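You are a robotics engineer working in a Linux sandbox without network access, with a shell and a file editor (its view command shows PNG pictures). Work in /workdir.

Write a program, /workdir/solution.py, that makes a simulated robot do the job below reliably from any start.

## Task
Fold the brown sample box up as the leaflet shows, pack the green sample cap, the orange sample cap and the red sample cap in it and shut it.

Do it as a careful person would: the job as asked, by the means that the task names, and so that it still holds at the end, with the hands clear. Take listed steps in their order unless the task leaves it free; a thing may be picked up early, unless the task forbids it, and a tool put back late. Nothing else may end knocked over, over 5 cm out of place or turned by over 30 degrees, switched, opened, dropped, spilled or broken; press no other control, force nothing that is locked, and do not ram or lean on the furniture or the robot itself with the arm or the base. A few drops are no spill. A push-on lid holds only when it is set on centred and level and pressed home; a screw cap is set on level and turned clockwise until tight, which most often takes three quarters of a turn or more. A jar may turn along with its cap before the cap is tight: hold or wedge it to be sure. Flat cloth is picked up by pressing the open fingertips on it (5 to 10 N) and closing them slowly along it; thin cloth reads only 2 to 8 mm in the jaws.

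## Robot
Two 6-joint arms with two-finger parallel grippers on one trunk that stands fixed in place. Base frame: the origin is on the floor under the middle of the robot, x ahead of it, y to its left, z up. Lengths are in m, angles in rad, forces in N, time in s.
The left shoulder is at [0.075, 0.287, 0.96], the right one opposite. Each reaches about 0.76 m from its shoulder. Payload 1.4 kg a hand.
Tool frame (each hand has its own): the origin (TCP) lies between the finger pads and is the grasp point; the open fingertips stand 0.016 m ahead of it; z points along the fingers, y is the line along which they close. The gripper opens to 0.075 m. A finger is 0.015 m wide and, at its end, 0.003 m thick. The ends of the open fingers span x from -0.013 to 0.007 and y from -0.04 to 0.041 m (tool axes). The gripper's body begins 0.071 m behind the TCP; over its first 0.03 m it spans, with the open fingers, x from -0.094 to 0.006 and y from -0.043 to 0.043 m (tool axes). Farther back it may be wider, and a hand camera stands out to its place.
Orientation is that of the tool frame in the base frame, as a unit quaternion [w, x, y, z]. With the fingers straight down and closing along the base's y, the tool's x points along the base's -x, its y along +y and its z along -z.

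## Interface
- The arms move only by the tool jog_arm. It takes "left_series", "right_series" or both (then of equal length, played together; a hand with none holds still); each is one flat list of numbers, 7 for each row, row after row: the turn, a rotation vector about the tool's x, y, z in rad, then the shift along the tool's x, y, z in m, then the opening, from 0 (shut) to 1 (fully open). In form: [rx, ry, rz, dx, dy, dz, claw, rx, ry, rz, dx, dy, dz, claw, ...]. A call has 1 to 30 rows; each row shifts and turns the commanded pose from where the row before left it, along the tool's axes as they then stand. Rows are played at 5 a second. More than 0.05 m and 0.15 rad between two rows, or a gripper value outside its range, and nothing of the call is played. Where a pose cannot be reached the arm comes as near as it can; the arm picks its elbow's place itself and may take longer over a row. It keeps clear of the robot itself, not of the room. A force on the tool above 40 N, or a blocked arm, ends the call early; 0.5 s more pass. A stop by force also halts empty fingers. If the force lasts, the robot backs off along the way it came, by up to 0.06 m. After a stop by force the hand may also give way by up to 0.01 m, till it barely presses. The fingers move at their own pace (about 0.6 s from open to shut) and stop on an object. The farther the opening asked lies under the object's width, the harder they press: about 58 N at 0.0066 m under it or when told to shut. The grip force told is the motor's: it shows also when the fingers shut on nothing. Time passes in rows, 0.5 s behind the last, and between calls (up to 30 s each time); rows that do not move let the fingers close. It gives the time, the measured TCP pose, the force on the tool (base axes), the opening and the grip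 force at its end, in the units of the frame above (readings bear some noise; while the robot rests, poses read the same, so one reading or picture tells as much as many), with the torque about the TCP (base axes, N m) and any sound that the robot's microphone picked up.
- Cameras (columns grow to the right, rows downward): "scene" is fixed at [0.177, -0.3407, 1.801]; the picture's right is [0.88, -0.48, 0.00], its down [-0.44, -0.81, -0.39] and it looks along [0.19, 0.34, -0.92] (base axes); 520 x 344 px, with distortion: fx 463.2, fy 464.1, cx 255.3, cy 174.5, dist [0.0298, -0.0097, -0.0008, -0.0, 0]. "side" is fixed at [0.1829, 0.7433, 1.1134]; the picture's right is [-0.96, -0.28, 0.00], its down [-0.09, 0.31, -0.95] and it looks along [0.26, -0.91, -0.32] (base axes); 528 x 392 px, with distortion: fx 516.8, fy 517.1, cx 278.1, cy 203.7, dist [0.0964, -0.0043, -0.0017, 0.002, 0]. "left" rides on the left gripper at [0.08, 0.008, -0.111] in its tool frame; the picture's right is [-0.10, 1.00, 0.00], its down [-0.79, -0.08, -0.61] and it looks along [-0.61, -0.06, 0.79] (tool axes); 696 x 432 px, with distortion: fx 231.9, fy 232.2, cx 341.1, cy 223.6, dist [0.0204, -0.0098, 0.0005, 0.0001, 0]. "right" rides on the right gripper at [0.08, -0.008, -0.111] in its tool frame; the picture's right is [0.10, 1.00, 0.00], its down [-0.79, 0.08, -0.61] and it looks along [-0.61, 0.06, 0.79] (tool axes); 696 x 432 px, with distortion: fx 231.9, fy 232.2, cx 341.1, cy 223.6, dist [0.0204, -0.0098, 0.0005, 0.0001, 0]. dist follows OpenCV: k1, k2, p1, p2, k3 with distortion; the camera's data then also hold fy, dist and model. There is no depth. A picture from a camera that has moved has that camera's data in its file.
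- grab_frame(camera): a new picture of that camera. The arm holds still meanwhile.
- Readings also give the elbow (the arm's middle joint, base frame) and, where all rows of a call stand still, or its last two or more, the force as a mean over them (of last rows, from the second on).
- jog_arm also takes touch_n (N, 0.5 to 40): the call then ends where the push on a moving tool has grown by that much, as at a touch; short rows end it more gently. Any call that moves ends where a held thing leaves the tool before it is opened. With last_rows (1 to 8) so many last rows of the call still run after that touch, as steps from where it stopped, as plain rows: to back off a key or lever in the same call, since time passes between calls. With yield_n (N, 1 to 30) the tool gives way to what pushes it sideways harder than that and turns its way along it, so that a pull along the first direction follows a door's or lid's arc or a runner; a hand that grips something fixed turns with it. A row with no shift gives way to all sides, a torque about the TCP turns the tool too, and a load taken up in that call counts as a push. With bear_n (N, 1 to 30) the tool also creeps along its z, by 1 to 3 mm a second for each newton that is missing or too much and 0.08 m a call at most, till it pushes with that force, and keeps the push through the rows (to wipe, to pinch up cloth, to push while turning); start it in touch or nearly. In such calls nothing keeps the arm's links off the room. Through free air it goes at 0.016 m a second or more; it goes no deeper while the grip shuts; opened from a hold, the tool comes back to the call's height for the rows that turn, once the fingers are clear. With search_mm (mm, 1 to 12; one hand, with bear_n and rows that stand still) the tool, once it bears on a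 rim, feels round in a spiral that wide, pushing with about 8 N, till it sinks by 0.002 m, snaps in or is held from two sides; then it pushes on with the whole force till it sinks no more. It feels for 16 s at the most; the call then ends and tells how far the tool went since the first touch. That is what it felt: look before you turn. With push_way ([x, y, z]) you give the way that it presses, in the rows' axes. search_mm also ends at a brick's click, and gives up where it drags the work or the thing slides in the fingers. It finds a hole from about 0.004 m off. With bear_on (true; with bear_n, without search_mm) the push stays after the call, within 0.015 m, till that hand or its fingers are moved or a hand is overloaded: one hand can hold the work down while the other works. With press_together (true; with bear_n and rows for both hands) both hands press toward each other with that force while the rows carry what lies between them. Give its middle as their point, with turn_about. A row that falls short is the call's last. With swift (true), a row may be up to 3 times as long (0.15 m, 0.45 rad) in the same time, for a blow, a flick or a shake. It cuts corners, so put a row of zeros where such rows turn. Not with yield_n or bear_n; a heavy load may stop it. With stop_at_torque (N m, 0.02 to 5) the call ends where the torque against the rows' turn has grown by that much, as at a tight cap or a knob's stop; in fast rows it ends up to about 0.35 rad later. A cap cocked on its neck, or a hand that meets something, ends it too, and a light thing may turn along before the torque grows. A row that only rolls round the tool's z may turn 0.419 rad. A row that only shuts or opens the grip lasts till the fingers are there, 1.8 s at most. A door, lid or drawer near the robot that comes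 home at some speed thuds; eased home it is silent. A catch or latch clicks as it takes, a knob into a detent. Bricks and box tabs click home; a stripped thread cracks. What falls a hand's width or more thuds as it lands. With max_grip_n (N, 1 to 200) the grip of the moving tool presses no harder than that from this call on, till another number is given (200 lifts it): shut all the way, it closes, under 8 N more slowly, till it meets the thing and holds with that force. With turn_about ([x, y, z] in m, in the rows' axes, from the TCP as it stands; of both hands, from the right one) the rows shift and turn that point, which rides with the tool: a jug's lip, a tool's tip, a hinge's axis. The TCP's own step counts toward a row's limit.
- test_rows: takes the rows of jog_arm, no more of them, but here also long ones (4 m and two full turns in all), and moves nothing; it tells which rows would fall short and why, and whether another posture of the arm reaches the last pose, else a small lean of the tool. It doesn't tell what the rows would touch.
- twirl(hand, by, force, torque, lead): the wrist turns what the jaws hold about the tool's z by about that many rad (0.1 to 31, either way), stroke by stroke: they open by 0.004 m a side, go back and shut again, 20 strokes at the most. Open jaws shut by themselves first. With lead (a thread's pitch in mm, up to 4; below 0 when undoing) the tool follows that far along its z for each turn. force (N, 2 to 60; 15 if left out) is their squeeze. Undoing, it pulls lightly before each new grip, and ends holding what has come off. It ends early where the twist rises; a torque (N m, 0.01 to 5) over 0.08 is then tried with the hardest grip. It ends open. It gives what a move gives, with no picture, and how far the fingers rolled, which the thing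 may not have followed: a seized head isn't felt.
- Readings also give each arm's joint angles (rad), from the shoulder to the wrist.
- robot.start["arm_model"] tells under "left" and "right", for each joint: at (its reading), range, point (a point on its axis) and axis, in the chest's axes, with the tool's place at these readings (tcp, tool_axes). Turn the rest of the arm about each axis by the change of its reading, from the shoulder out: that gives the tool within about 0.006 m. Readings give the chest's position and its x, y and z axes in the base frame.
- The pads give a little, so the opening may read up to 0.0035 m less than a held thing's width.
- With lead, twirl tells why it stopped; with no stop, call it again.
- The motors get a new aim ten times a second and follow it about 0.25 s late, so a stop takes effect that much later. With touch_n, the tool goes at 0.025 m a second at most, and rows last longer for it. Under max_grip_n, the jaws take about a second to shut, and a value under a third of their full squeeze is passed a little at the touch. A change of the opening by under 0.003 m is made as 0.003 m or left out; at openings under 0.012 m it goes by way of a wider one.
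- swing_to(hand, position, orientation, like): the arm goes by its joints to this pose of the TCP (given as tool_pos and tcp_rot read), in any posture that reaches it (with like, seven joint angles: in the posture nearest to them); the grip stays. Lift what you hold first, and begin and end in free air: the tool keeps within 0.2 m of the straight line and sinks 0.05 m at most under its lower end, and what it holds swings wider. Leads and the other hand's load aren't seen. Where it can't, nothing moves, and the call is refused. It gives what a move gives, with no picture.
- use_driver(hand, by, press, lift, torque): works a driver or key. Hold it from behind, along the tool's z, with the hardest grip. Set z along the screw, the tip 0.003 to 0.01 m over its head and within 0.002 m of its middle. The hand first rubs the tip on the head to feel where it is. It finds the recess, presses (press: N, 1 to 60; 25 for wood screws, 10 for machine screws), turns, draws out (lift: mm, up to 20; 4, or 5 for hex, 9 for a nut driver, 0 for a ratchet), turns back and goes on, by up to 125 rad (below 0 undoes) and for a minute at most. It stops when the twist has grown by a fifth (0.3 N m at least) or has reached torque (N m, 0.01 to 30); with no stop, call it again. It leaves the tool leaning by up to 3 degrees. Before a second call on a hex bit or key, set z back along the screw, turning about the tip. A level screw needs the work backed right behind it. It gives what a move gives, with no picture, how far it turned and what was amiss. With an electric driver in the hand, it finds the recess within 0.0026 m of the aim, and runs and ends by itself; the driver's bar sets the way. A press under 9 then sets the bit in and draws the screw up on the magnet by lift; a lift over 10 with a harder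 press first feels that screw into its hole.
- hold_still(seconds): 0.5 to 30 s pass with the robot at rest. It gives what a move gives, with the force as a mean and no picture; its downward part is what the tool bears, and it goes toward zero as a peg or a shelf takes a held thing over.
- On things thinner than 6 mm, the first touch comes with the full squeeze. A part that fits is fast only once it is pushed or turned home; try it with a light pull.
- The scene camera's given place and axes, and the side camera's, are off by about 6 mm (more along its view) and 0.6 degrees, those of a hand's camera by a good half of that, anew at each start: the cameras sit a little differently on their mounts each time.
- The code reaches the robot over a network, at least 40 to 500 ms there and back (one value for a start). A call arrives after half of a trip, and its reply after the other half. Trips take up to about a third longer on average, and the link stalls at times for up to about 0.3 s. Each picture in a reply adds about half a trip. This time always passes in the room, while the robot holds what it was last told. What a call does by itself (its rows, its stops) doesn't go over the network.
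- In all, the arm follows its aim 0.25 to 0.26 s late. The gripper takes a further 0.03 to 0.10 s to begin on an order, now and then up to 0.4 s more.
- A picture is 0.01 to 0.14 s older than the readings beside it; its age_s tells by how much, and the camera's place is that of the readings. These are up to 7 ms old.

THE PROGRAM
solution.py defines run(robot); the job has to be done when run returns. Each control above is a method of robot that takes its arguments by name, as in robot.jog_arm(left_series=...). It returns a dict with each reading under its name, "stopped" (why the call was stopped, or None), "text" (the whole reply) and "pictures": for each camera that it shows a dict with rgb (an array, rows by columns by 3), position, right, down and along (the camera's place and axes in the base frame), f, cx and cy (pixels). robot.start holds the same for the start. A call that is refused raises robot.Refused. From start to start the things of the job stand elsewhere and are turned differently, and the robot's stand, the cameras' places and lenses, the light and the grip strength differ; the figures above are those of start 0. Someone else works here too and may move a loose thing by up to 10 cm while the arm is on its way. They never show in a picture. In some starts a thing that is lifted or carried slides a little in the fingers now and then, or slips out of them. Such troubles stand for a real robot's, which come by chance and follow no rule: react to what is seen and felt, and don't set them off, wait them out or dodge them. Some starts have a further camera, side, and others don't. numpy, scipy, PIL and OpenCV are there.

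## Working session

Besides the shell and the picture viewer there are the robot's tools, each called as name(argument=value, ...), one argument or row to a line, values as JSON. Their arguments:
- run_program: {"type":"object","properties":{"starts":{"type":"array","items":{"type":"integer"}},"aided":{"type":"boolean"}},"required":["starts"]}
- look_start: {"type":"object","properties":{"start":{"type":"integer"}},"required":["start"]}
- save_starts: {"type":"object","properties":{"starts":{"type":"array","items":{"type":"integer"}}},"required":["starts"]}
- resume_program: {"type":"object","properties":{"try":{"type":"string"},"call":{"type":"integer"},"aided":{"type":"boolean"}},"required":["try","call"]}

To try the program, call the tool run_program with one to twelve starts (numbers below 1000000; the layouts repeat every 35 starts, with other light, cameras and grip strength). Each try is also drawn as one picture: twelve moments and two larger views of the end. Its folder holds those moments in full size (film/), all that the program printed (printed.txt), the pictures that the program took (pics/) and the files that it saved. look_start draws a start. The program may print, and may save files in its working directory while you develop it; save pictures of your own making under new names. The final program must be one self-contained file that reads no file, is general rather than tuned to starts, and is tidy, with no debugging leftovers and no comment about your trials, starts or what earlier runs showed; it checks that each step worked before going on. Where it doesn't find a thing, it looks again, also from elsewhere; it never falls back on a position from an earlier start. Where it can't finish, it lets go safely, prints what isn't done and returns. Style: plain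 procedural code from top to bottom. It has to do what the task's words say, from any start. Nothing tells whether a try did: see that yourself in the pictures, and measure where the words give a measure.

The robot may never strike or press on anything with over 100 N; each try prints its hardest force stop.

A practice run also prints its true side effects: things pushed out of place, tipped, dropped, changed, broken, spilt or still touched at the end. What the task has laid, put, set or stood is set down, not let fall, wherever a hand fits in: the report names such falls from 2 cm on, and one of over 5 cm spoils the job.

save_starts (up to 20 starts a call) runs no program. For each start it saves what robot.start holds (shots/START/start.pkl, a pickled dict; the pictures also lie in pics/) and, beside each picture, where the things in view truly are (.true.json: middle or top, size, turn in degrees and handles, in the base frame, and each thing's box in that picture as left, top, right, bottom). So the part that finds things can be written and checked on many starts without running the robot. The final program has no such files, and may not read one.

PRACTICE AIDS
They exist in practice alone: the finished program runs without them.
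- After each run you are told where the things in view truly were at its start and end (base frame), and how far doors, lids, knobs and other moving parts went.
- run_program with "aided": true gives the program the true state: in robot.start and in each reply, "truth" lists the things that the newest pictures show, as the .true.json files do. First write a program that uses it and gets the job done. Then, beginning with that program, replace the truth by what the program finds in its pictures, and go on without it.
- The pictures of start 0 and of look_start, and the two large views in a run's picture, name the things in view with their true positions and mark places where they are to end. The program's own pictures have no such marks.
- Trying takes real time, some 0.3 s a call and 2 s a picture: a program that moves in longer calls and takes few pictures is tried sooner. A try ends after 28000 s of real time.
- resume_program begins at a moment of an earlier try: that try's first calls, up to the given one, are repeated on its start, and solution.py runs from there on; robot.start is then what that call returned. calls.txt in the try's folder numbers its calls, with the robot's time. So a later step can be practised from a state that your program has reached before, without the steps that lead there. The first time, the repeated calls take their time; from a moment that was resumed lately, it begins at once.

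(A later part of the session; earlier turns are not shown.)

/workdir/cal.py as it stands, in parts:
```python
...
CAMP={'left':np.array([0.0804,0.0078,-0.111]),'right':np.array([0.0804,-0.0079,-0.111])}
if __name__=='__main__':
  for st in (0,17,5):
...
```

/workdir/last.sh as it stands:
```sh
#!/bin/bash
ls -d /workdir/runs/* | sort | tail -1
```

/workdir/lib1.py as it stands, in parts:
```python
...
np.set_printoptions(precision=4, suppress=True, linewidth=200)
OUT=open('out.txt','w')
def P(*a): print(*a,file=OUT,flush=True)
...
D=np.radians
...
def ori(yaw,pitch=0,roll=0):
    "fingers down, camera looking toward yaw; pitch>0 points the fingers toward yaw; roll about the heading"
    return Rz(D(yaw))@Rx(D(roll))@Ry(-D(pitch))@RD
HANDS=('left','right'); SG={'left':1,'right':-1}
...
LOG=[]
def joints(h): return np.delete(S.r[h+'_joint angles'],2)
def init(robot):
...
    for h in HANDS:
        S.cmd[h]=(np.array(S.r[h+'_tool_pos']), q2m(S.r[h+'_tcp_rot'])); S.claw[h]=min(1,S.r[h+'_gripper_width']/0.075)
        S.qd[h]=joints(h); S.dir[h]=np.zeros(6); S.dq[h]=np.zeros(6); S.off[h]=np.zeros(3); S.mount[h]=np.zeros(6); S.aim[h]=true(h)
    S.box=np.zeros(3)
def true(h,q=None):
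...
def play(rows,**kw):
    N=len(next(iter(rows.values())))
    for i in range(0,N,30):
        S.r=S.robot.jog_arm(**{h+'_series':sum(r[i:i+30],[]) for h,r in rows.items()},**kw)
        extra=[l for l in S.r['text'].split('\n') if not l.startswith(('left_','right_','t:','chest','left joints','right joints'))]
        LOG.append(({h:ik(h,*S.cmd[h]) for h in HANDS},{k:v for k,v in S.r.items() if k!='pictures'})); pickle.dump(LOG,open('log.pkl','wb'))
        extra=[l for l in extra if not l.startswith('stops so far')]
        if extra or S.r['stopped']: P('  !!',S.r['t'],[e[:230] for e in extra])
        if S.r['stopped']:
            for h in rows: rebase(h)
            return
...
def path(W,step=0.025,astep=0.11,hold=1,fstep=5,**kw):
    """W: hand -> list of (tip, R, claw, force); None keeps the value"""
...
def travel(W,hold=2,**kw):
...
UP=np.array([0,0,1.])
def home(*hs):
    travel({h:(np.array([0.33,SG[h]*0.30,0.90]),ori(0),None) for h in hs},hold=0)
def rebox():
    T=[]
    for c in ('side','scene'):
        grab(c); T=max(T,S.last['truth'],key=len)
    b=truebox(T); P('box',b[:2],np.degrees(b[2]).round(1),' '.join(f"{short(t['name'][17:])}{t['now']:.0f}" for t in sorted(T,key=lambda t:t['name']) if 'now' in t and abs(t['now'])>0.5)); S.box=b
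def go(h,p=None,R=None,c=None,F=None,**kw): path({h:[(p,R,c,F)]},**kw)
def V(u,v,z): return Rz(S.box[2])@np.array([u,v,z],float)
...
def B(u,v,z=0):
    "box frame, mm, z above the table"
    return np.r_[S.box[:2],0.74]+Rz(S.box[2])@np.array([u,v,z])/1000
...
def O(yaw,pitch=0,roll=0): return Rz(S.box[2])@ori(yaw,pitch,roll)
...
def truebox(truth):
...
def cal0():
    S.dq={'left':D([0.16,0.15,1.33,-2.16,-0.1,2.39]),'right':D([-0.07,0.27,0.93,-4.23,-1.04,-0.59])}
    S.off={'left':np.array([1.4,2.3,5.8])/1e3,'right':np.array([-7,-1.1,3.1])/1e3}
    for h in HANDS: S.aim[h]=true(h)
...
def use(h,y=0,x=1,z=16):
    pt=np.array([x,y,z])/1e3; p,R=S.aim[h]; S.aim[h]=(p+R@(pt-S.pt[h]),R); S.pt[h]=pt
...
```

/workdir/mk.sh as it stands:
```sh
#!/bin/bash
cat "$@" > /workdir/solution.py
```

run_program(
  starts=[0],
  aided=true,
)

```text
start 0: the program ran to its end; ended at 108 s after 59 calls; force stops 0; side effects: none; picture: runs/015_start0/film.png
truly, at the start (base frame, m): brown sample box middle [0.378, 0.014, 0.741], turned -88.0 degrees; sample cap middle [0.31, 0.229, 0.753], turned -104.0 degrees; brown sample box inside top [0.38, 0.014, 0.743], turned -88.0 degrees; sample cap middle [0.351, -0.22, 0.753], turned 77.0 degrees; sample cap middle [0.515, -0.219, 0.753], turned 14.0 degrees; brown sample box left front ear middle [0.285, 0.133, 0.741], turned to 0.0 degrees (shut 90.0, open 0.0); brown sample box wall top middle [0.267, 0.01, 0.741], turned to -0.0 degrees (shut 90.0, open 0.0); brown sample box inner wall middle [0.244, 0.009, 0.741], turned to 0.0 degrees (shut 90.0, open 0.0); brown sample box front wall middle [0.291, 0.011, 0.741], turned to -0.0 degrees (shut 90.0, open 0.0); brown sample box left side middle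 [0.374, 0.136, 0.741], turned to 0.0 degrees (shut 90.0, open 0.0); brown sample box right front ear middle [0.294, -0.111, 0.741], turned to 0.0 degrees (shut 90.0, open 0.0); brown sample box left back ear middle [0.46, 0.139, 0.741], turned to 0.0 degrees (shut 90.0, open 0.0); brown sample box back wall middle [0.465, 0.017, 0.741], turned to -0.0 degrees (shut 90.0, open 0.0); brown sample box right side middle [0.383, -0.108, 0.741], turned to 0.0 degrees (shut 90.0, open 0.0); brown sample box right back ear middle [0.469, -0.104, 0.741], turned to 0.0 degrees (shut 90.0, open 0.0); brown sample box left lid wing middle [0.546, 0.133, 0.741], turned to 0.0 degrees (shut 90.0, open 0.0)
truly, at the end (base frame, m): brown sample box middle [0.378, -0.049, 0.742], turned -95.0 degrees; sample cap middle [0.269, 0.42, 0.753], turned -104.0 degrees; brown sample box inside top [0.38, -0.049, 0.743], turned -95.0 degrees; sample cap middle [0.438, -0.342, 0.753], turned 77.0 degrees; sample cap middle [0.514, -0.223, 0.753], turned 13.0 degrees; brown sample box left front ear middle [0.301, 0.081, 0.742], turned to 0.0 degrees (shut 90.0, open 0.0); brown sample box right back ear middle [0.453, -0.178, 0.742], turned to 0.4 degrees (shut 90.0, open 0.0); brown sample box right lid wing middle [0.539, -0.176, 0.742], turned to 0.0 degrees (shut 90.0, open 0.0); brown sample box left side middle [0.389, 0.073, 0.742], turned to -0.1 degrees (shut 90.0, open 0.0); brown sample box right side middle [0.367, -0.17, 0.742], turned to -0.0 degrees (shut 90.0, open 0.0); brown sample box back wall middle [0.465, -0.057, 0.742], turned to -0.0 degrees (shut 90.0, open 0.0); brown sample box lid middle [0.546, -0.064, 0.742], turned to 0.0 degrees (shut 90.0, open 0.0);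 brown sample box front wall middle [0.291, -0.041, 0.742], turned to 0.1 degrees (shut 90.0, open 0.0); brown sample box wall top middle [0.267, -0.039, 0.742], turned to -0.1 degrees (shut 90.0, open 0.0); brown sample box inner wall middle [0.244, -0.036, 0.742], turned to 0.1 degrees (shut 90.0, open 0.0); brown sample box lid flap middle [0.624, -0.071, 0.742], turned to 0.0 degrees (shut 90.0, open 0.0)
truly, parts that move: brown sample box left front ear turns from 90 (shut) to 0 (open) degrees: 0 at the start, 0 to 0.3 on the way, 0 at the end; brown sample box wall top turns from 90 (shut) to 0 (open) degrees: -0 at the start, -0.1 to -0 on the way, -0.1 at the end; brown sample box inner wall turns from 90 (shut) to 0 (open) degrees: 0 at the start, 0 to 0.1 on the way, 0.1 at the end; brown sample box front wall turns from 90 (shut) to 0 (open) degrees: -0 at the start, -0.1 to 0.2 on the way, 0.1 at the end; brown sample box left side turns from 90 (shut) to 0 (open) degrees: 0 at the start, -0.1 to 0.3 on the way, -0.1 at the end; brown sample box right front ear turns from 90 (shut) to 0 (open) degrees: 0 at the start, 0 to 0.2 on the way, 0.2 at the end; brown sample box left back ear turns from 90 (shut) to 0 (open) degrees: 0 at the start, 0 to 0.3 on the way, 0.3 at the end; brown sample box back wall turns from 90 (shut) to 0 (open) degrees: -0 at the start, -0 to -0 on the way, -0 at the end
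```

```bash
cd /workdir; tail -n +7 $(./last.sh)/out.txt | cut -c1-200
```

```text
down       t36 l[-6.5 39.   2.9] e[-6.5 -1.  -0.1] r[ 0.2  0.7 -0.3] w0 F[0. 0. 7.]  box[0. 0.] 0.0
dragged    t39 l[ 0.5 91.5  2.7] e[-1.5  1.5 -0.3] r[-0.1  0.4 -0.2] w0 F[ 4. -4.  4.]  box[ 3. 45.] -3.4
box [0.3792 0.0594] -1.2 
down       t47 l[-6.  40.7  1.6] e[-6.   0.7 -1.4] r[-0.1  0.9 -0.1] w0 F[ 0.  1. 15.]  box[0. 0.] 0.0
dragged    t49 l[  3.1 -34.5   3.2] e[  2.1 -24.5   0.2] r[-4.3 -0.4 -0.1] w0 F[-4.  7. 11.]  box[  9. -66.] 2.4
box [ 0.3876 -0.0114] 1.4 
down       t58 l[ -2.  124.7   1.9] e[-2.   2.7 -1.1] r[ 0.2  0.8 -0.1] w0 F[-0. -0.  7.]  box[0. 0.] 0.0
dragged    t60 l[  1.5 162.2   2.3] e[ 0.5  0.2 -0.7] r[-0.5  0.   0.1] w0 F[ 4. -4.  4.]  box[-2. 32.] -2.0
box [0.3848 0.0204] -0.5 
down       t69 l[-135.3   45.     4.1] e[-5.3  5.   1.1] r[ 1.3  0.5 -0.3] w0 F[-1.  2. 12.]  box[-0.  0.] -0.0
dragged    t71 l[-130.3   -0.1    5.1] e[-0.6 -0.1  2.1] r[0.6 0.2 0. ] w0 F[-2.  6.  9.]  box[  7. -33.] 2.9
box [ 0.3916 -0.0128] 2.6 
down       t80 l[ -2.8 124.7   2.6] e[-2.8  4.7 -0.4] r[ 0.1  0.7 -0. ] w0 F[-0.  0.  7.] r[  -5.1 -118.3    0.4] e[-5.1  1.7 -2.6] r[-0.2  0.9  0.1] w0 F[ 0. -0.  4.]  box[0. 0.] 0.0
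turned     t83 l[-54.8 109.    4.3] e[-4.1  0.3  1.3] r[-0.2  0.9  0.2] w0 F[ 5. -0.  4.] r[  68.4 -103.1    0. ] e[17.7  5.7 -3. ] r[ 1.4 -4.   0.4] w0 F[-6. -2.  1.]  box[-13.  -7.] 15.0
box [ 0.3792 -0.0202] 17.7 
down       t90 l[ -1.  126.3   3. ] e[-1.   6.3 -0. ] r[ 1.1  0.5 -0.1] w0 F[ 1.  0. 12.] r[  -4.4 -121.1   -0.7] e[-4.4 -1.1 -3.7] r[-0.3  0.7  0.1] w0 F[-1.  0.  9.]  box[0. 0.] -0.0
turned     t93 l[69.6 99.4  2.4] e[18.9 -9.4 -0.6] r[-0.6 -4.1  0.1] w0 F[-7.  2.  8.] r[ -73.2 -107.3    0.8] e[-22.5   1.4  -2.2] r[-1.1  4.2 -0. ] w0 F[ 6. -1.  7.]  box[ -1. -11.] -28.4
box [ 0.383 -0.032] -12.0 
down       t100 l[-81.4 154.    0.3] e[-6.4  2.   0.3] r[0.9 0.8 0.1] w0 F[-1.  1.  7.] r[  80.1 -154.6   -3.8] e[ 0.1 -2.6 -3.8] r[-0.1 -0.1 -0.1] w0 F[0. 0. 3.]  box[0. 0.] -0.0
pushed     t103 l[-90.1 138.8   1.4] e[12.7  8.3  1.4] r[ 1.4 -3.4  0.1] w0 F[ 5. -0.  1.] r[ 108.8 -138.5   -2.2] e[ 0.3 -1.2 -2.2] r[-0.2 -0.   0.2] w0 F[-6. -2.  1.]  box[-0. -2.] 0.4
pushed     t105 l[-108.3  114.7    1.8] e[17.7 10.6  1.8] r[ 1.7 -4.5  0.2] w0 F[6. 0. 2.] r[ 133.7 -118.6   -2.1] e[ 0.1 -1.2 -2.1] r[-0.5  0.2 -0.1] w0 F[-8. -3.  1.]  box[ -1. -16.] 6.6
box [ 0.378 -0.049] -5.1 
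```

```bash
cd /workdir
cat > dry.py <<'E'
"dry run of solution.py with an ideal robot: reach and clearances.  dry.py x y yawdeg"
import sys,numpy as np
src=open('solution.py').read().replace("OUT=open('out.txt','w')","OUT=open('/dev/null','w')").replace("pickle.dump(LOG,open('log.pkl','wb'))","pass")
G={'__name__':'dry'}; exec(src,G)
fk,ik,rv,m2q,q2m,Rz,Ry,S=[G[k] for k in 'fk ik rv m2q q2m Rz Ry S'.split()]
def spheres(h,q,w):
    p,R=fk(h,q); L=[(x,y,-90,22) for x in(-75,-44,-13) for y in(-24,24)]+[(80,0,-111,28),(40,0,-115,12),(-44,0,-130,35),(-44,0,-166,40)]
    L+=[(x,s*(w/2+t),z,r) for s in(1,-1) for x,t,z,r in((-2,0,4,8),(-10,0,-18,14),(-22,-4,-48,22))]
    C=[p+R@np.array(l[:3])/1e3 for l in L]; r=[l[3]/1e3 for l in L]
    s=G['SG'][h]; A=Rz(-s*q[0]); e=np.array([0.06,0.3*s,0.96])+A@[0.02,0,0]+A@Ry(q[1])@[0,0,0.264]; j4=e+A@Ry(q[1]+q[2]-np.pi/2)@[0.245,0,0.06]
    for t in np.linspace(0,1,6): C.append(j4+(e-j4)*t); r.append(0.04)
    return np.array(C),np.array(r)
class Fake:
    def __init__(s):
        s.q={h:ik(h,np.array([0.33,G['SG'][h]*0.3,0.92]),G['RD']) for h in G['HANDS']}; s.c={h:fk(h,q) for h,q in s.q.items()}; s.w={h:0 for h in s.q}; s.t=0; s.start=s.read(); s.reset()
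    def reset(s): s.m={'arms':1,'plate':1,'table':1,'joint':9}
    def read(s):
        r={'t':s.t,'text':'','stopped':None,'truth':[],'pictures':{}}
        for h,q in s.q.items():
            p,R=fk(h,q); r.update({h+'_tool_pos':p,h+'_tcp_rot':m2q(R),h+'_joint angles':np.insert(q,2,0),h+'_gripper_width':max(0.003,s.w[h]*0.075),h+'_force':np.zeros(3)})
        return r
    def jog_arm(s,**kw):
        rows={h:np.reshape(kw[h+'_series'],(-1,7)) for h in s.q if h+'_series' in kw}
        for i in range(len(next(iter(rows.values())))):
            s.t+=0.2
            for h,r in rows.items():
                p,R=s.c[h]; s.c[h]=(p+R@r[i,3:6],R@rv(r[i,:3])); s.w[h]=r[i,6]; qc=ik(h,*s.c[h])
                if qc is None: print('   unreachable row'); continue
                s.q[h]=np.clip(s.q[h],qc-G['BAND'],qc+G['BAND']); s.m['joint']=min(s.m['joint'],G['margin'](h,*s.c[h]))
            (A,a),(B,b)=[spheres(h,s.q[h]+S.dq[h],s.w[h]*75) for h in s.q]
            s.m['arms']=min(s.m['arms'],(np.linalg.norm(A[:,None]-B,axis=2)-a[:,None]-b).min())
            for C,r in ((A,a),(B,b)):
                s.m['plate']=min(s.m['plate'],(np.hypot(np.maximum(C[:,0]-0.14,0),np.maximum(C[:,2]-0.895,0))-r).min(),(np.hypot(C[:,0]-0.05,C[:,1])-0.03-r).min()); s.m['table']=min(s.m['table'],(C[:10,2]-0.74-r[:10]).min())
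        s.t+=1.2; return s.read()
    def swing_to(s,hand,position,orientation): s.c[hand]=(np.array(position),q2m(orientation)); s.q[hand]=ik(hand,*s.c[hand]); return s.read()
    def hold_still(s,seconds): s.t+=seconds; return s.read()
F=Fake()
def st(tag,*hs,**k):
    m=F.m; print(f"{tag:10s} t{F.t:.0f} arms {m['arms']*1e3:.0f} plate {m['plate']*1e3:.0f} table {m['table']*1e3:.0f} joint {np.degrees(m['joint']):.0f}"+('  <<<' if min(m['arms'],m['plate'],m['table'])<0.01 or m['joint']<0.07 else '')) if '-v' in sys.argv or min(m['arms'],m['plate'],m['table'])<0.015 or m['joint']<0.1 else 0; F.reset()
a=[float(x) for x in sys.argv[1:4]]
G.update(st=st,grab=lambda c:None,rebox=lambda:None,truebox=lambda t:np.array([a[0],a[1],np.radians(a[2])]),DRY=True)
_r=G['init']
def init(r): _r(r); S.box=np.array([a[0],a[1],np.radians(a[2])])
G['init']=init
try: G['run'](F); st('end'); print('dry ok',round(F.t))
except RuntimeError as e:
    import traceback; print([f'{f.name}:{f.lineno}' for f in traceback.extract_tb(e.__traceback__)][1:-2],e)
E
cat > exp/p1.py <<'E'
def movecap(h,a,b,yaw0,yaw1,p0=0,p1=0):
    use(h); a=np.r_[a,0.749]; b=np.r_[b,0.750]
    travel({h:(a+0.06*UP,ori(yaw0,p0),1)})
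    go(h,a,step=0.015,hold=2)
    go(h,c=0,hold=3,max_grip_n=12); st('grip',h)
    path({h:[(a+0.02*UP,),(b+0.02*UP,ori(yaw1,p1)),(b,)]},hold=2)
    go(h,c=1,hold=2,max_grip_n=200); go(h,b+0.06*UP)
def drag(goal,N=9):
    c0=S.box.copy(); d=goal[2]-c0[2]; mid0=B(40,0,3); S.box=np.array(goal); mid1=B(40,0,3); S.box=c0
    for h in HANDS: use(h)
    n=int(np.ceil(abs(d)/D(60))); d/=n*0.88
    def tip(h,t): return mid0+(mid1-mid0)*t+Rz(d*(t-0.5))@np.array([-0.02,SG[h]*0.115,0])
    def F(h,t): v=tip(h,t+0.01)-tip(h,t); return -N*UP+0.4*N*v/np.linalg.norm(v)
    R={h:ori(-SG[h]*20,10,-SG[h]*10) for h in HANDS}
    travel({h:(tip(h,0)+0.04*UP,R[h],0) for h in HANDS})
    path({h:[(tip(h,0),),(None,None,None,-N*UP)] for h in HANDS},step=0.012,hold=2); st('down',*HANDS)
    path({h:[(tip(h,t),None,None,F(h,t)) for t in np.linspace(0.1,1,10)] for h in HANDS},step=0.015,hold=1); st('dragged',*HANDS)
    path({h:[(true(h)[0],None,None,0),(true(h)[0]+0.05*UP,)] for h in HANDS})
def pinch(h,s,u,vin,vout,roll,grip=10,press=16,astep=0.14):
    w=vout-vin-1.5
    R=lambda r: O(0,0,s*r)
    use(h,-s*(w/2+1.5))
    travel({h:(B(u,s*vin,40),R(-4.5),w/75)},max_grip_n=200)
    path({h:[(B(u,s*vin,3),),(None,None,None,-press*UP)]},hold=2,step=0.012); st('press',h)
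    go(h,c=0,hold=1,max_grip_n=grip); st('pinch',h)
    w=S.r[h+'_gripper_width']*1e3
    use(h,-s*(w/2+1.5)); p=S.aim[h][0]
    go(h,p,R(roll),astep=astep,hold=0); st('rolled',h)
    go(h,c=1,hold=1,max_grip_n=200)
    path({h:[(p+0.02*UP,None,None,0),(p+0.05*UP,R(0))]},fstep=10,hold=0); st('up',h)
def hold(h,u,v,R,N=14):
    use(h); travel({h:(B(u,v,70),R,0)},hold=0,max_grip_n=200)
    path({h:[(B(u,v,3),),(None,None,None,-N*UP)]},hold=1,step=0.015); st('hold',h)
def unhold(h):
    path({h:[(None,None,None,0),(S.aim[h][0]+0.075*UP,)]},fstep=10,hold=0)
def pushside(h,s,u,R,th0,top=134,wait=10):
    use(h)
    def arc(a,f=2.5,r=32):
        c,n=np.cos(D(a)),np.sin(D(a)); k=4*np.clip((55-a)/20,0,1)*(f>0); off=np.interp(a,[60,110],[6,4.5])
        return (B(u,s*(101.5+r*c+off*n),max(1,1.5+r*n-off*c)),R,None,V(0,s*(-f*n-k*c),f*c-k*n))
    travel({h:(B(u,s*155,40),R,0)},hold=0)
    path({h:[(B(u,s*152,1),),(B(u,s*140,1),)]},step=0.012,hold=1); st('under',h)
    path({h:[arc(a) for a in np.linspace(th0,top,12)]},hold=1); st('over',h)
    S.r=S.robot.hold_still(seconds=wait); st('held',h)
    path({h:[arc(a,0) for a in np.linspace(top,62,5)]+[(B(u,s*140,45),),(B(u,s*140,70),)]},hold=0); st('free',h)
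def pushear(h,s,e,R,side=78,top=134,wait=8,z=20):
    "e=-1 front, +1 back"
    use(h); ax=np.array([0,s*np.cos(D(side)),np.sin(D(side))]); d0=np.array([e,0,0.]); n0=np.array([0,-s*np.sin(D(side)),np.cos(D(side))])
    def arc(a,r=34,off=6.5):
        d=d0*np.cos(D(a))+n0*np.sin(D(a)); n=-d0*np.sin(D(a))+n0*np.cos(D(a))
        p=np.array([e*63.2,s*101.5,1.5])+ax*z+r*d-off*n
        return (B(*p),R)
    p0=arc(-20)[0]
    travel({h:(p0+0.05*UP,R,0)},hold=0)
    path({h:[arc(a) for a in np.linspace(-20,top,12)]},hold=2,step=0.015); st('over',h)
    S.r=S.robot.hold_still(seconds=wait); st('held',h)
    path({h:[arc(a) for a in np.linspace(top,60,5)]+[(arc(60)[0]+0.05*UP,)]},hold=0); st('free',h)
def sides():
    for h,s,u,n in (('left',1,20,'left side'),('right',-1,-35,'right side')):
        for i in range(2):
            pinch(h,s,u,82,148,22+4*i); rebox()
        o='right' if s>0 else 'left'
        home(h)
        hold(o,*((-10,-10,O(-10,15,20)) if s>0 else (10,20,O(-70,15,0))))
        pushside(h,s,u,O(0,0,-25) if s>0 else O(0,12,18),12)
        for e in (-1,1):
            pass
        home(h); unhold(o); home(o); rebox()
E
cat > exp/e14.py <<'E'
def run(robot):
    init(robot); cal0(); S.box=truebox(robot.start['truth'])
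    S.off['right'][2]+=0.002
    movecap('left',(0.31,0.229),(0.25,0.42),0,-30)
    movecap('right',(0.351,-0.22),(0.46,-0.33),0,0)
    drag((0.38,0,D(55))); home(*HANDS); rebox()
    if 'DRY' in globals(): S.box=np.array([0.38,0,D(55)])
    sides()
E
./mk.sh lib1.py exp/p1.py exp/e14.py; python dry.py 0.378 0.014 2
```

```text
grip       t21 arms 440 plate 13 table 89 joint 30
under      t85 arms 154 plate 9 table 33 joint 16  <<<
dry ok 175
```

```bash
cd /workdir && ls && wc -l lib1.py exp/p1.py exp/e14.py
```

```text
cal.py
dry.py
exp
fit0.py
geo.py
kin.py
last.sh
lib0.py
lib1.py
mk.sh
mont.py
out.txt
pics
runs
shots
solution.py
start0
t.py
v
vis.py
  177 lib1.py
   68 exp/p1.py
    8 exp/e14.py
  253 total
```

```bash
cd /workdir && cat lib1.py exp/p1.py exp/e14.py
```

```text
import numpy as np, cv2, json, pickle
from scipy.spatial.transform import Rotation as Rot
from scipy.optimize import least_squares
from scipy.ndimage import map_coordinates, gaussian_filter1d
np.set_printoptions(precision=4, suppress=True, linewidth=200)
OUT=open('out.txt','w')
def P(*a): print(*a,file=OUT,flush=True)
def rv(v): return Rot.from_rotvec(np.asarray(v,float)).as_matrix()
def q2m(q): return Rot.from_quat([q[1],q[2],q[3],q[0]]).as_matrix()
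def m2q(R):
    x,y,z,w=Rot.from_matrix(R).as_quat(); return [float(w),float(x),float(y),float(z)]
def lg(R): return Rot.from_matrix(R).as_rotvec()
RD=np.diag([-1.,1,-1])
def Rz(a): c,s=np.cos(a),np.sin(a); return np.array([[c,-s,0],[s,c,0],[0,0,1]])
def Ry(a): c,s=np.cos(a),np.sin(a); return np.array([[c,0,s],[0,1,0],[-s,0,c]])
def Rx(a): c,s=np.cos(a),np.sin(a); return np.array([[1,0,0],[0,c,-s],[0,s,c]])
D=np.radians
R0=np.array([[0,0,1.],[0,1,0],[-1,0,0]])
LO=np.array([-2.58,-1.535,0.035,-1.535,0.035,-2.059]); HI=np.array([3.01,2.059,3.054,1.535,3.106,2.059])
def ik(h,p,R):
    s=1 if h=='left' else -1
    W=np.asarray(p)-R@[0.044,0,0.1663]-[0.06,0.3*s,0.96]
    a1=np.arctan2(W[1],W[0]); M=Rz(-a1)@R@R0.T
    a5=np.arcsin(np.clip(M[1,0],-1,1)); phi=np.arctan2(-M[2,0],M[0,0]); a6=np.arctan2(-M[1,2],M[1,1])
    r=np.hypot(W[0],W[1])-0.02-0.074*np.cos(phi); z=W[2]+0.074*np.sin(phi)
    l1,l2=0.264,np.hypot(0.245,0.06); d=np.hypot(r,z)
    c=(d*d-l1*l1-l2*l2)/(2*l1*l2)
    if abs(c)>1: return None
    e=np.arccos(c); q2=np.arctan2(r,z)-np.arctan2(l2*np.sin(e),l1+l2*np.cos(e)); q3=e+np.arctan2(0.06,0.245)
    return np.array([-s*a1,q2,q3,phi-q2-q3+np.pi/2,np.pi/2+s*a5,-s*a6])
def margin(h,p,R):
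    q=ik(h,p,R)
    if q is None: return -1
    return min(np.min(q-LO),np.min(HI-q),q[2]-0.24)
def fk(h,q):
    s=1 if h=='left' else -1
    R=Rz(-s*q[0]); p=np.array([0.06,0.3*s,0.96])+R@[0.02,0,0]
    R=R@Ry(q[1]); p=p+R@[0,0,0.264]
    R=R@Ry(q[2]-np.pi/2); p=p+R@[0.245,0,0.06]
    R=R@Ry(q[3]); p=p+R@[0.074,0,0]
    R=R@Rz(s*(q[4]-np.pi/2))@Rx(-s*q[5])@R0
    return p+R@[0.044,0,0.1663],R
def ori(yaw,pitch=0,roll=0):
    "fingers down, camera looking toward yaw; pitch>0 points the fingers toward yaw; roll about the heading"
    return Rz(D(yaw))@Rx(D(roll))@Ry(-D(pitch))@RD
HANDS=('left','right'); SG={'left':1,'right':-1}
BAND=D([0.35,1.3,1.05,0.9,0.8,0.7]); BIAS=D([0,-0.1,-0.15,0,0,0])
TIP=np.array([0.001,0,0.016])
CAMR={'left':rv([-0.4963,-0.5477,1.6016]),'right':rv([-0.5335,-0.4838,1.4154])}
CAMP={'left':np.array([0.0804,0.0078,-0.111]),'right':np.array([0.0804,-0.0079,-0.111])}
class S: pass
LOG=[]
def joints(h): return np.delete(S.r[h+'_joint angles'],2)
def init(robot):
    S.robot=robot; S.r=robot.start; S.cmd={}; S.claw={}; S.qd={}; S.dir={}; S.dq={}; S.off={}; S.aim={}; S.mount={}; S.pt={h:TIP for h in HANDS}; S.F={h:np.zeros(3) for h in HANDS}
    for h in HANDS:
        S.cmd[h]=(np.array(S.r[h+'_tool_pos']), q2m(S.r[h+'_tcp_rot'])); S.claw[h]=min(1,S.r[h+'_gripper_width']/0.075)
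        S.qd[h]=joints(h); S.dir[h]=np.zeros(6); S.dq[h]=np.zeros(6); S.off[h]=np.zeros(3); S.mount[h]=np.zeros(6); S.aim[h]=true(h)
    S.box=np.zeros(3)
def true(h,q=None):
    p,R=fk(h,(joints(h) if q is None else q)+S.dq[h]); return p+S.off[h]+R@S.pt[h],R
def solve(h,p,R):
    q=ik(h,p-R@S.pt[h]-S.off[h],R)
    if q is None: raise RuntimeError(f'{h} out of reach {p}')
    q=q-S.dq[h]
    if np.any(q<LO+0.03) or np.any(q>HI-0.03) or q[2]<0.3: raise RuntimeError(f'{h} joint limit {p} {np.degrees(q)}')
    return q
def row(h,qc,claw):
    p0,Ra=S.cmd[h]; p,R=fk(h,qc); d=Ra.T@(p-p0); w=lg(Ra.T@R)
    k=min(1,0.049/max(np.linalg.norm(d),1e-9),0.148/max(np.linalg.norm(w),1e-9)); d*=k; w*=k
    S.cmd[h]=(p0+Ra@d,Ra@rv(w)); S.claw[h]=claw
    return [float(x) for x in (*w,*d,claw)]
KP=np.array([80,80,80,10,10,10.])
def qrow(h,q,claw,F):
    d=q-S.qd[h]; S.dir[h]=np.clip(S.dir[h]+d/D(0.15),-1,1); S.qd[h]=q
    return row(h,np.clip(q+BAND*S.dir[h]+BIAS+(jac(h,q,S.pt[h])[:3].T@F/KP if F.any() else 0),LO+[0.02,0.02,0.25,0.02,0.02,0.02],HI-0.02),claw)
def play(rows,**kw):
    N=len(next(iter(rows.values())))
    for i in range(0,N,30):
        S.r=S.robot.jog_arm(**{h+'_series':sum(r[i:i+30],[]) for h,r in rows.items()},**kw)
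        extra=[l for l in S.r['text'].split('\n') if not l.startswith(('left_','right_','t:','chest','left joints','right joints'))]
        LOG.append(({h:ik(h,*S.cmd[h]) for h in HANDS},{k:v for k,v in S.r.items() if k!='pictures'})); pickle.dump(LOG,open('log.pkl','wb'))
        extra=[l for l in extra if not l.startswith('stops so far')]
        if extra or S.r['stopped']: P('  !!',S.r['t'],[e[:230] for e in extra])
        if S.r['stopped']:
            for h in rows: rebase(h)
            return
def rebase(h):
    S.cmd[h]=(np.array(S.r[h+'_tool_pos']), q2m(S.r[h+'_tcp_rot'])); S.qd[h]=joints(h); S.dir[h]=np.zeros(6); S.aim[h]=true(h); S.F[h]=np.zeros(3)
def path(W,step=0.025,astep=0.11,hold=1,fstep=5,**kw):
    """W: hand -> list of (tip, R, claw, force); None keeps the value"""
    full={}
    for h,w in W.items():
        cur=(*S.aim[h],S.claw[h],S.F[h]); full[h]=[cur]
        for e in w:
            e=tuple(e)+(None,)*(4-len(e))
            cur=tuple(c if x is None else x for x,c in zip(e,cur)); full[h].append((np.asarray(cur[0],float),cur[1],cur[2],np.asarray(cur[3],float)*np.ones(3)))
    qs={h:[] for h in W}
    for k in range(len(next(iter(W.values())))):
        n=max(max(np.linalg.norm(f[k+1][0]-f[k][0])/step,np.linalg.norm(lg(f[k][1].T@f[k+1][1]))/astep,np.linalg.norm(f[k+1][3]-f[k][3])/fstep) for f in full.values()); n=max(1,int(np.ceil(n-1e-6)))
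        for h,f in full.items():
            (p0,Ra,c0,F0),(p1,Rb,c1,F1)=f[k],f[k+1]; w=lg(Ra.T@Rb)
            qs[h]+=[(solve(h,p0+(p1-p0)*i/n,Ra@rv(w*i/n)),c1,F0+(F1-F0)*i/n) for i in range(1,n+1)]
    rows={h:[qrow(h,*e) for e in qs[h]+qs[h][-1:]*hold] for h in W}
    for h in W: S.aim[h]=full[h][-1][:2]; S.F[h]=full[h][-1][3]
    play(rows,**kw)
def travel(W,hold=2,**kw):
    "joint-space move; W: hand -> (tip,R,claw)"
    q1={h:solve(h,*w[:2]) for h,w in W.items()}; q0=dict(S.qd); n=1
    for h in W:
        ps=[fk(h,q0[h]+(q1[h]-q0[h])*t) for t in np.linspace(0,1,11)]
        n=max(n,*[10*max(np.linalg.norm(b[0]-a[0])/0.04,np.linalg.norm(lg(a[1].T@b[1]))/0.125) for a,b in zip(ps,ps[1:])])
    n=int(np.ceil(n))
    rows={h:[qrow(h,q0[h]+(q1[h]-q0[h])*min(1,i/n),S.claw[h] if w[2] is None else w[2],np.zeros(3)) for i in range(1,n+1+hold)] for h,w in W.items()}
    for h,w in W.items(): S.aim[h]=(np.asarray(w[0],float),w[1]); S.F[h]=np.zeros(3)
    play(rows,**kw)
UP=np.array([0,0,1.])
def home(*hs):
    travel({h:(np.array([0.33,SG[h]*0.30,0.90]),ori(0),None) for h in hs},hold=0)
def rebox():
    T=[]
    for c in ('side','scene'):
        grab(c); T=max(T,S.last['truth'],key=len)
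    b=truebox(T); P('box',b[:2],np.degrees(b[2]).round(1),' '.join(f"{short(t['name'][17:])}{t['now']:.0f}" for t in sorted(T,key=lambda t:t['name']) if 'now' in t and abs(t['now'])>0.5)); S.box=b
def go(h,p=None,R=None,c=None,F=None,**kw): path({h:[(p,R,c,F)]},**kw)
def V(u,v,z): return Rz(S.box[2])@np.array([u,v,z],float)
def grab(c):
    S.last=S.robot.grab_frame(camera=c); return S.last['pictures'][c]
def B(u,v,z=0):
    "box frame, mm, z above the table"
    return np.r_[S.box[:2],0.74]+Rz(S.box[2])@np.array([u,v,z])/1000
def inB(p): return Rz(-S.box[2])@(p-np.r_[S.box[:2],0.74])*1000
def O(yaw,pitch=0,roll=0): return Rz(S.box[2])@ori(yaw,pitch,roll)
GEO={'front wall':(-87.4,0),'back wall':(87.1,0),'inner wall':(-134.5,0),'left back ear':(86.6,121.9),'right back ear':(86.6,-121.9),'left front ear':(-89,122),'right front ear':(-89,-122),'left side':(0,122.1),'right side':(0,-122.1),'wall top':(-111.2,0),'lid':(169.3,0),'left lid wing':(171.7,112.3),'right lid wing':(171.7,-112.3)}
PIV={'front wall':(-66.7,0),'back wall':(66.6,0),'left side':(0,101.5),'right side':(0,-101.5)}
def truebox(truth):
    A=[(0,0) for t in truth if t['name']=='brown sample box'];Bb=[t['centre'][:2] for t in truth if t['name']=='brown sample box']
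    for t in truth:
        n=t['name'][17:]
        if n in PIV: A.append(PIV[n]);Bb.append(t['pivot'][:2])
    if len(A)<2: return None
    A=np.array(A)/1e3;Bb=np.array(Bb); a=A-A.mean(0);b=Bb-Bb.mean(0)
    y=np.arctan2((a[:,0]*b[:,1]-a[:,1]*b[:,0]).sum(),(a*b).sum())
    return np.r_[Bb.mean(0)-Rz(y)[:2,:2]@A.mean(0),y]
def short(n): return ''.join(w[0] for w in n.split()).upper() if ' ' in n else n
def st(tag,*hs,r=None):
    T=(r or S.r).get('truth',[]); s=f"{tag:10s} t{S.r['t']:.0f}"
    for h in hs:
        p,R=true(h); s+=f" {h[0]}{np.round(inB(p),1)} e{np.round(inB(p)-inB(S.aim[h][0]),1)} r{np.round(np.degrees(lg(R@S.aim[h][1].T)),1)} w{S.r[h+'_gripper_width']*1e3:.0f} F{np.round(S.r.get(h+'_mean force',S.r[h+'_force']))}"
    s+=' '+' '.join(f"{short(t['name'][17:])}{t['now']:.0f}" for t in sorted(T,key=lambda t:t['name']) if 'now' in t and abs(t['now'])>0.5)
    b=truebox(T)
    if b is not None:
        bx=[t for t in T if t['name']=='brown sample box']
        s+=f" box{np.round(inB(np.r_[b[:2],0])[:2])} {np.degrees(b[2]-S.box[2]):.1f}"+(f" z{bx[0]['centre'][2]*1e3-741:.0f} tilt{bx[0]['tilt']}" if bx and (bx[0]['tilt'] or bx[0]['centre'][2]>0.7425) else '')
    P(s)
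def cal0():
    S.dq={'left':D([0.16,0.15,1.33,-2.16,-0.1,2.39]),'right':D([-0.07,0.27,0.93,-4.23,-1.04,-0.59])}
    S.off={'left':np.array([1.4,2.3,5.8])/1e3,'right':np.array([-7,-1.1,3.1])/1e3}
    for h in HANDS: S.aim[h]=true(h)
def jac(h,q,pt=np.zeros(3)):
    p,R=fk(h,q); J=np.zeros((6,6))
    for j in range(6):
        p1,R1=fk(h,q+1e-5*np.eye(6)[j]); J[:3,j]=(p1+R1@pt-p-R@pt)/1e-5; J[3:,j]=lg(R1@R.T)/1e-5
    return J
def use(h,y=0,x=1,z=16):
    pt=np.array([x,y,z])/1e3; p,R=S.aim[h]; S.aim[h]=(p+R@(pt-S.pt[h]),R); S.pt[h]=pt
def ang(n):
    T=[t['now'] for t in S.r.get('truth',[]) if t['name'][17:]==n]
    return T[0] if T else None
def sync(h):
    p,R=fk(h,joints(h)); S.r=S.robot.swing_to(hand=h,position=[float(x) for x in p],orientation=m2q(R)); q=ik(h,p,R)
    S.cmd[h]=(p,R); S.qd[h]=q; S.dir[h]=np.zeros(6); S.aim[h]=true(h,q); S.F[h]=np.zeros(3)
def resume(robot):
    if 'left_tool_pos' not in robot.start: robot.start=robot.hold_still(seconds=0.5)
    init(robot); cal0()
    for h in HANDS: sync(h)
    rebox()
def movecap(h,a,b,yaw0,yaw1,p0=0,p1=0):
    use(h); a=np.r_[a,0.749]; b=np.r_[b,0.750]
    travel({h:(a+0.06*UP,ori(yaw0,p0),1)})
    go(h,a,step=0.015,hold=2)
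    go(h,c=0,hold=3,max_grip_n=12); st('grip',h)
    path({h:[(a+0.02*UP,),(b+0.02*UP,ori(yaw1,p1)),(b,)]},hold=2)
    go(h,c=1,hold=2,max_grip_n=200); go(h,b+0.06*UP)
def drag(goal,N=9):
    c0=S.box.copy(); d=goal[2]-c0[2]; mid0=B(40,0,3); S.box=np.array(goal); mid1=B(40,0,3); S.box=c0
    for h in HANDS: use(h)
    n=int(np.ceil(abs(d)/D(60))); d/=n*0.88
    def tip(h,t): return mid0+(mid1-mid0)*t+Rz(d*(t-0.5))@np.array([-0.02,SG[h]*0.115,0])
    def F(h,t): v=tip(h,t+0.01)-tip(h,t); return -N*UP+0.4*N*v/np.linalg.norm(v)
    R={h:ori(-SG[h]*20,10,-SG[h]*10) for h in HANDS}
    travel({h:(tip(h,0)+0.04*UP,R[h],0) for h in HANDS})
    path({h:[(tip(h,0),),(None,None,None,-N*UP)] for h in HANDS},step=0.012,hold=2); st('down',*HANDS)
    path({h:[(tip(h,t),None,None,F(h,t)) for t in np.linspace(0.1,1,10)] for h in HANDS},step=0.015,hold=1); st('dragged',*HANDS)
    path({h:[(true(h)[0],None,None,0),(true(h)[0]+0.05*UP,)] for h in HANDS})
def pinch(h,s,u,vin,vout,roll,grip=10,press=16,astep=0.14):
    w=vout-vin-1.5
    R=lambda r: O(0,0,s*r)
    use(h,-s*(w/2+1.5))
    travel({h:(B(u,s*vin,40),R(-4.5),w/75)},max_grip_n=200)
    path({h:[(B(u,s*vin,3),),(None,None,None,-press*UP)]},hold=2,step=0.012); st('press',h)
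    go(h,c=0,hold=1,max_grip_n=grip); st('pinch',h)
    w=S.r[h+'_gripper_width']*1e3
    use(h,-s*(w/2+1.5)); p=S.aim[h][0]
    go(h,p,R(roll),astep=astep,hold=0); st('rolled',h)
    go(h,c=1,hold=1,max_grip_n=200)
    path({h:[(p+0.02*UP,None,None,0),(p+0.05*UP,R(0))]},fstep=10,hold=0); st('up',h)
def hold(h,u,v,R,N=14):
    use(h); travel({h:(B(u,v,70),R,0)},hold=0,max_grip_n=200)
    path({h:[(B(u,v,3),),(None,None,None,-N*UP)]},hold=1,step=0.015); st('hold',h)
def unhold(h):
    path({h:[(None,None,None,0),(S.aim[h][0]+0.075*UP,)]},fstep=10,hold=0)
def pushside(h,s,u,R,th0,top=134,wait=10):
    use(h)
    def arc(a,f=2.5,r=32):
        c,n=np.cos(D(a)),np.sin(D(a)); k=4*np.clip((55-a)/20,0,1)*(f>0); off=np.interp(a,[60,110],[6,4.5])
        return (B(u,s*(101.5+r*c+off*n),max(1,1.5+r*n-off*c)),R,None,V(0,s*(-f*n-k*c),f*c-k*n))
    travel({h:(B(u,s*155,40),R,0)},hold=0)
    path({h:[(B(u,s*152,1),),(B(u,s*140,1),)]},step=0.012,hold=1); st('under',h)
    path({h:[arc(a) for a in np.linspace(th0,top,12)]},hold=1); st('over',h)
    S.r=S.robot.hold_still(seconds=wait); st('held',h)
    path({h:[arc(a,0) for a in np.linspace(top,62,5)]+[(B(u,s*140,45),),(B(u,s*140,70),)]},hold=0); st('free',h)
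def pushear(h,s,e,R,side=78,top=134,wait=8,z=20):
    "e=-1 front, +1 back"
    use(h); ax=np.array([0,s*np.cos(D(side)),np.sin(D(side))]); d0=np.array([e,0,0.]); n0=np.array([0,-s*np.sin(D(side)),np.cos(D(side))])
    def arc(a,r=34,off=6.5):
        d=d0*np.cos(D(a))+n0*np.sin(D(a)); n=-d0*np.sin(D(a))+n0*np.cos(D(a))
        p=np.array([e*63.2,s*101.5,1.5])+ax*z+r*d-off*n
        return (B(*p),R)
    p0=arc(-20)[0]
    travel({h:(p0+0.05*UP,R,0)},hold=0)
    path({h:[arc(a) for a in np.linspace(-20,top,12)]},hold=2,step=0.015); st('over',h)
    S.r=S.robot.hold_still(seconds=wait); st('held',h)
    path({h:[arc(a) for a in np.linspace(top,60,5)]+[(arc(60)[0]+0.05*UP,)]},hold=0); st('free',h)
def sides():
    for h,s,u,n in (('left',1,20,'left side'),('right',-1,-35,'right side')):
        for i in range(2):
            pinch(h,s,u,82,148,22+4*i); rebox()
        o='right' if s>0 else 'left'
        home(h)
        hold(o,*((-10,-10,O(-10,15,20)) if s>0 else (10,20,O(-70,15,0))))
        pushside(h,s,u,O(0,0,-25) if s>0 else O(0,12,18),12)
        for e in (-1,1):
            pass
        home(h); unhold(o); home(o); rebox()
def run(robot):
    init(robot); cal0(); S.box=truebox(robot.start['truth'])
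    S.off['right'][2]+=0.002
    movecap('left',(0.31,0.229),(0.25,0.42),0,-30)
    movecap('right',(0.351,-0.22),(0.46,-0.33),0,0)
    drag((0.38,0,D(55))); home(*HANDS); rebox()
    if 'DRY' in globals(): S.box=np.array([0.38,0,D(55)])
    sides()
```

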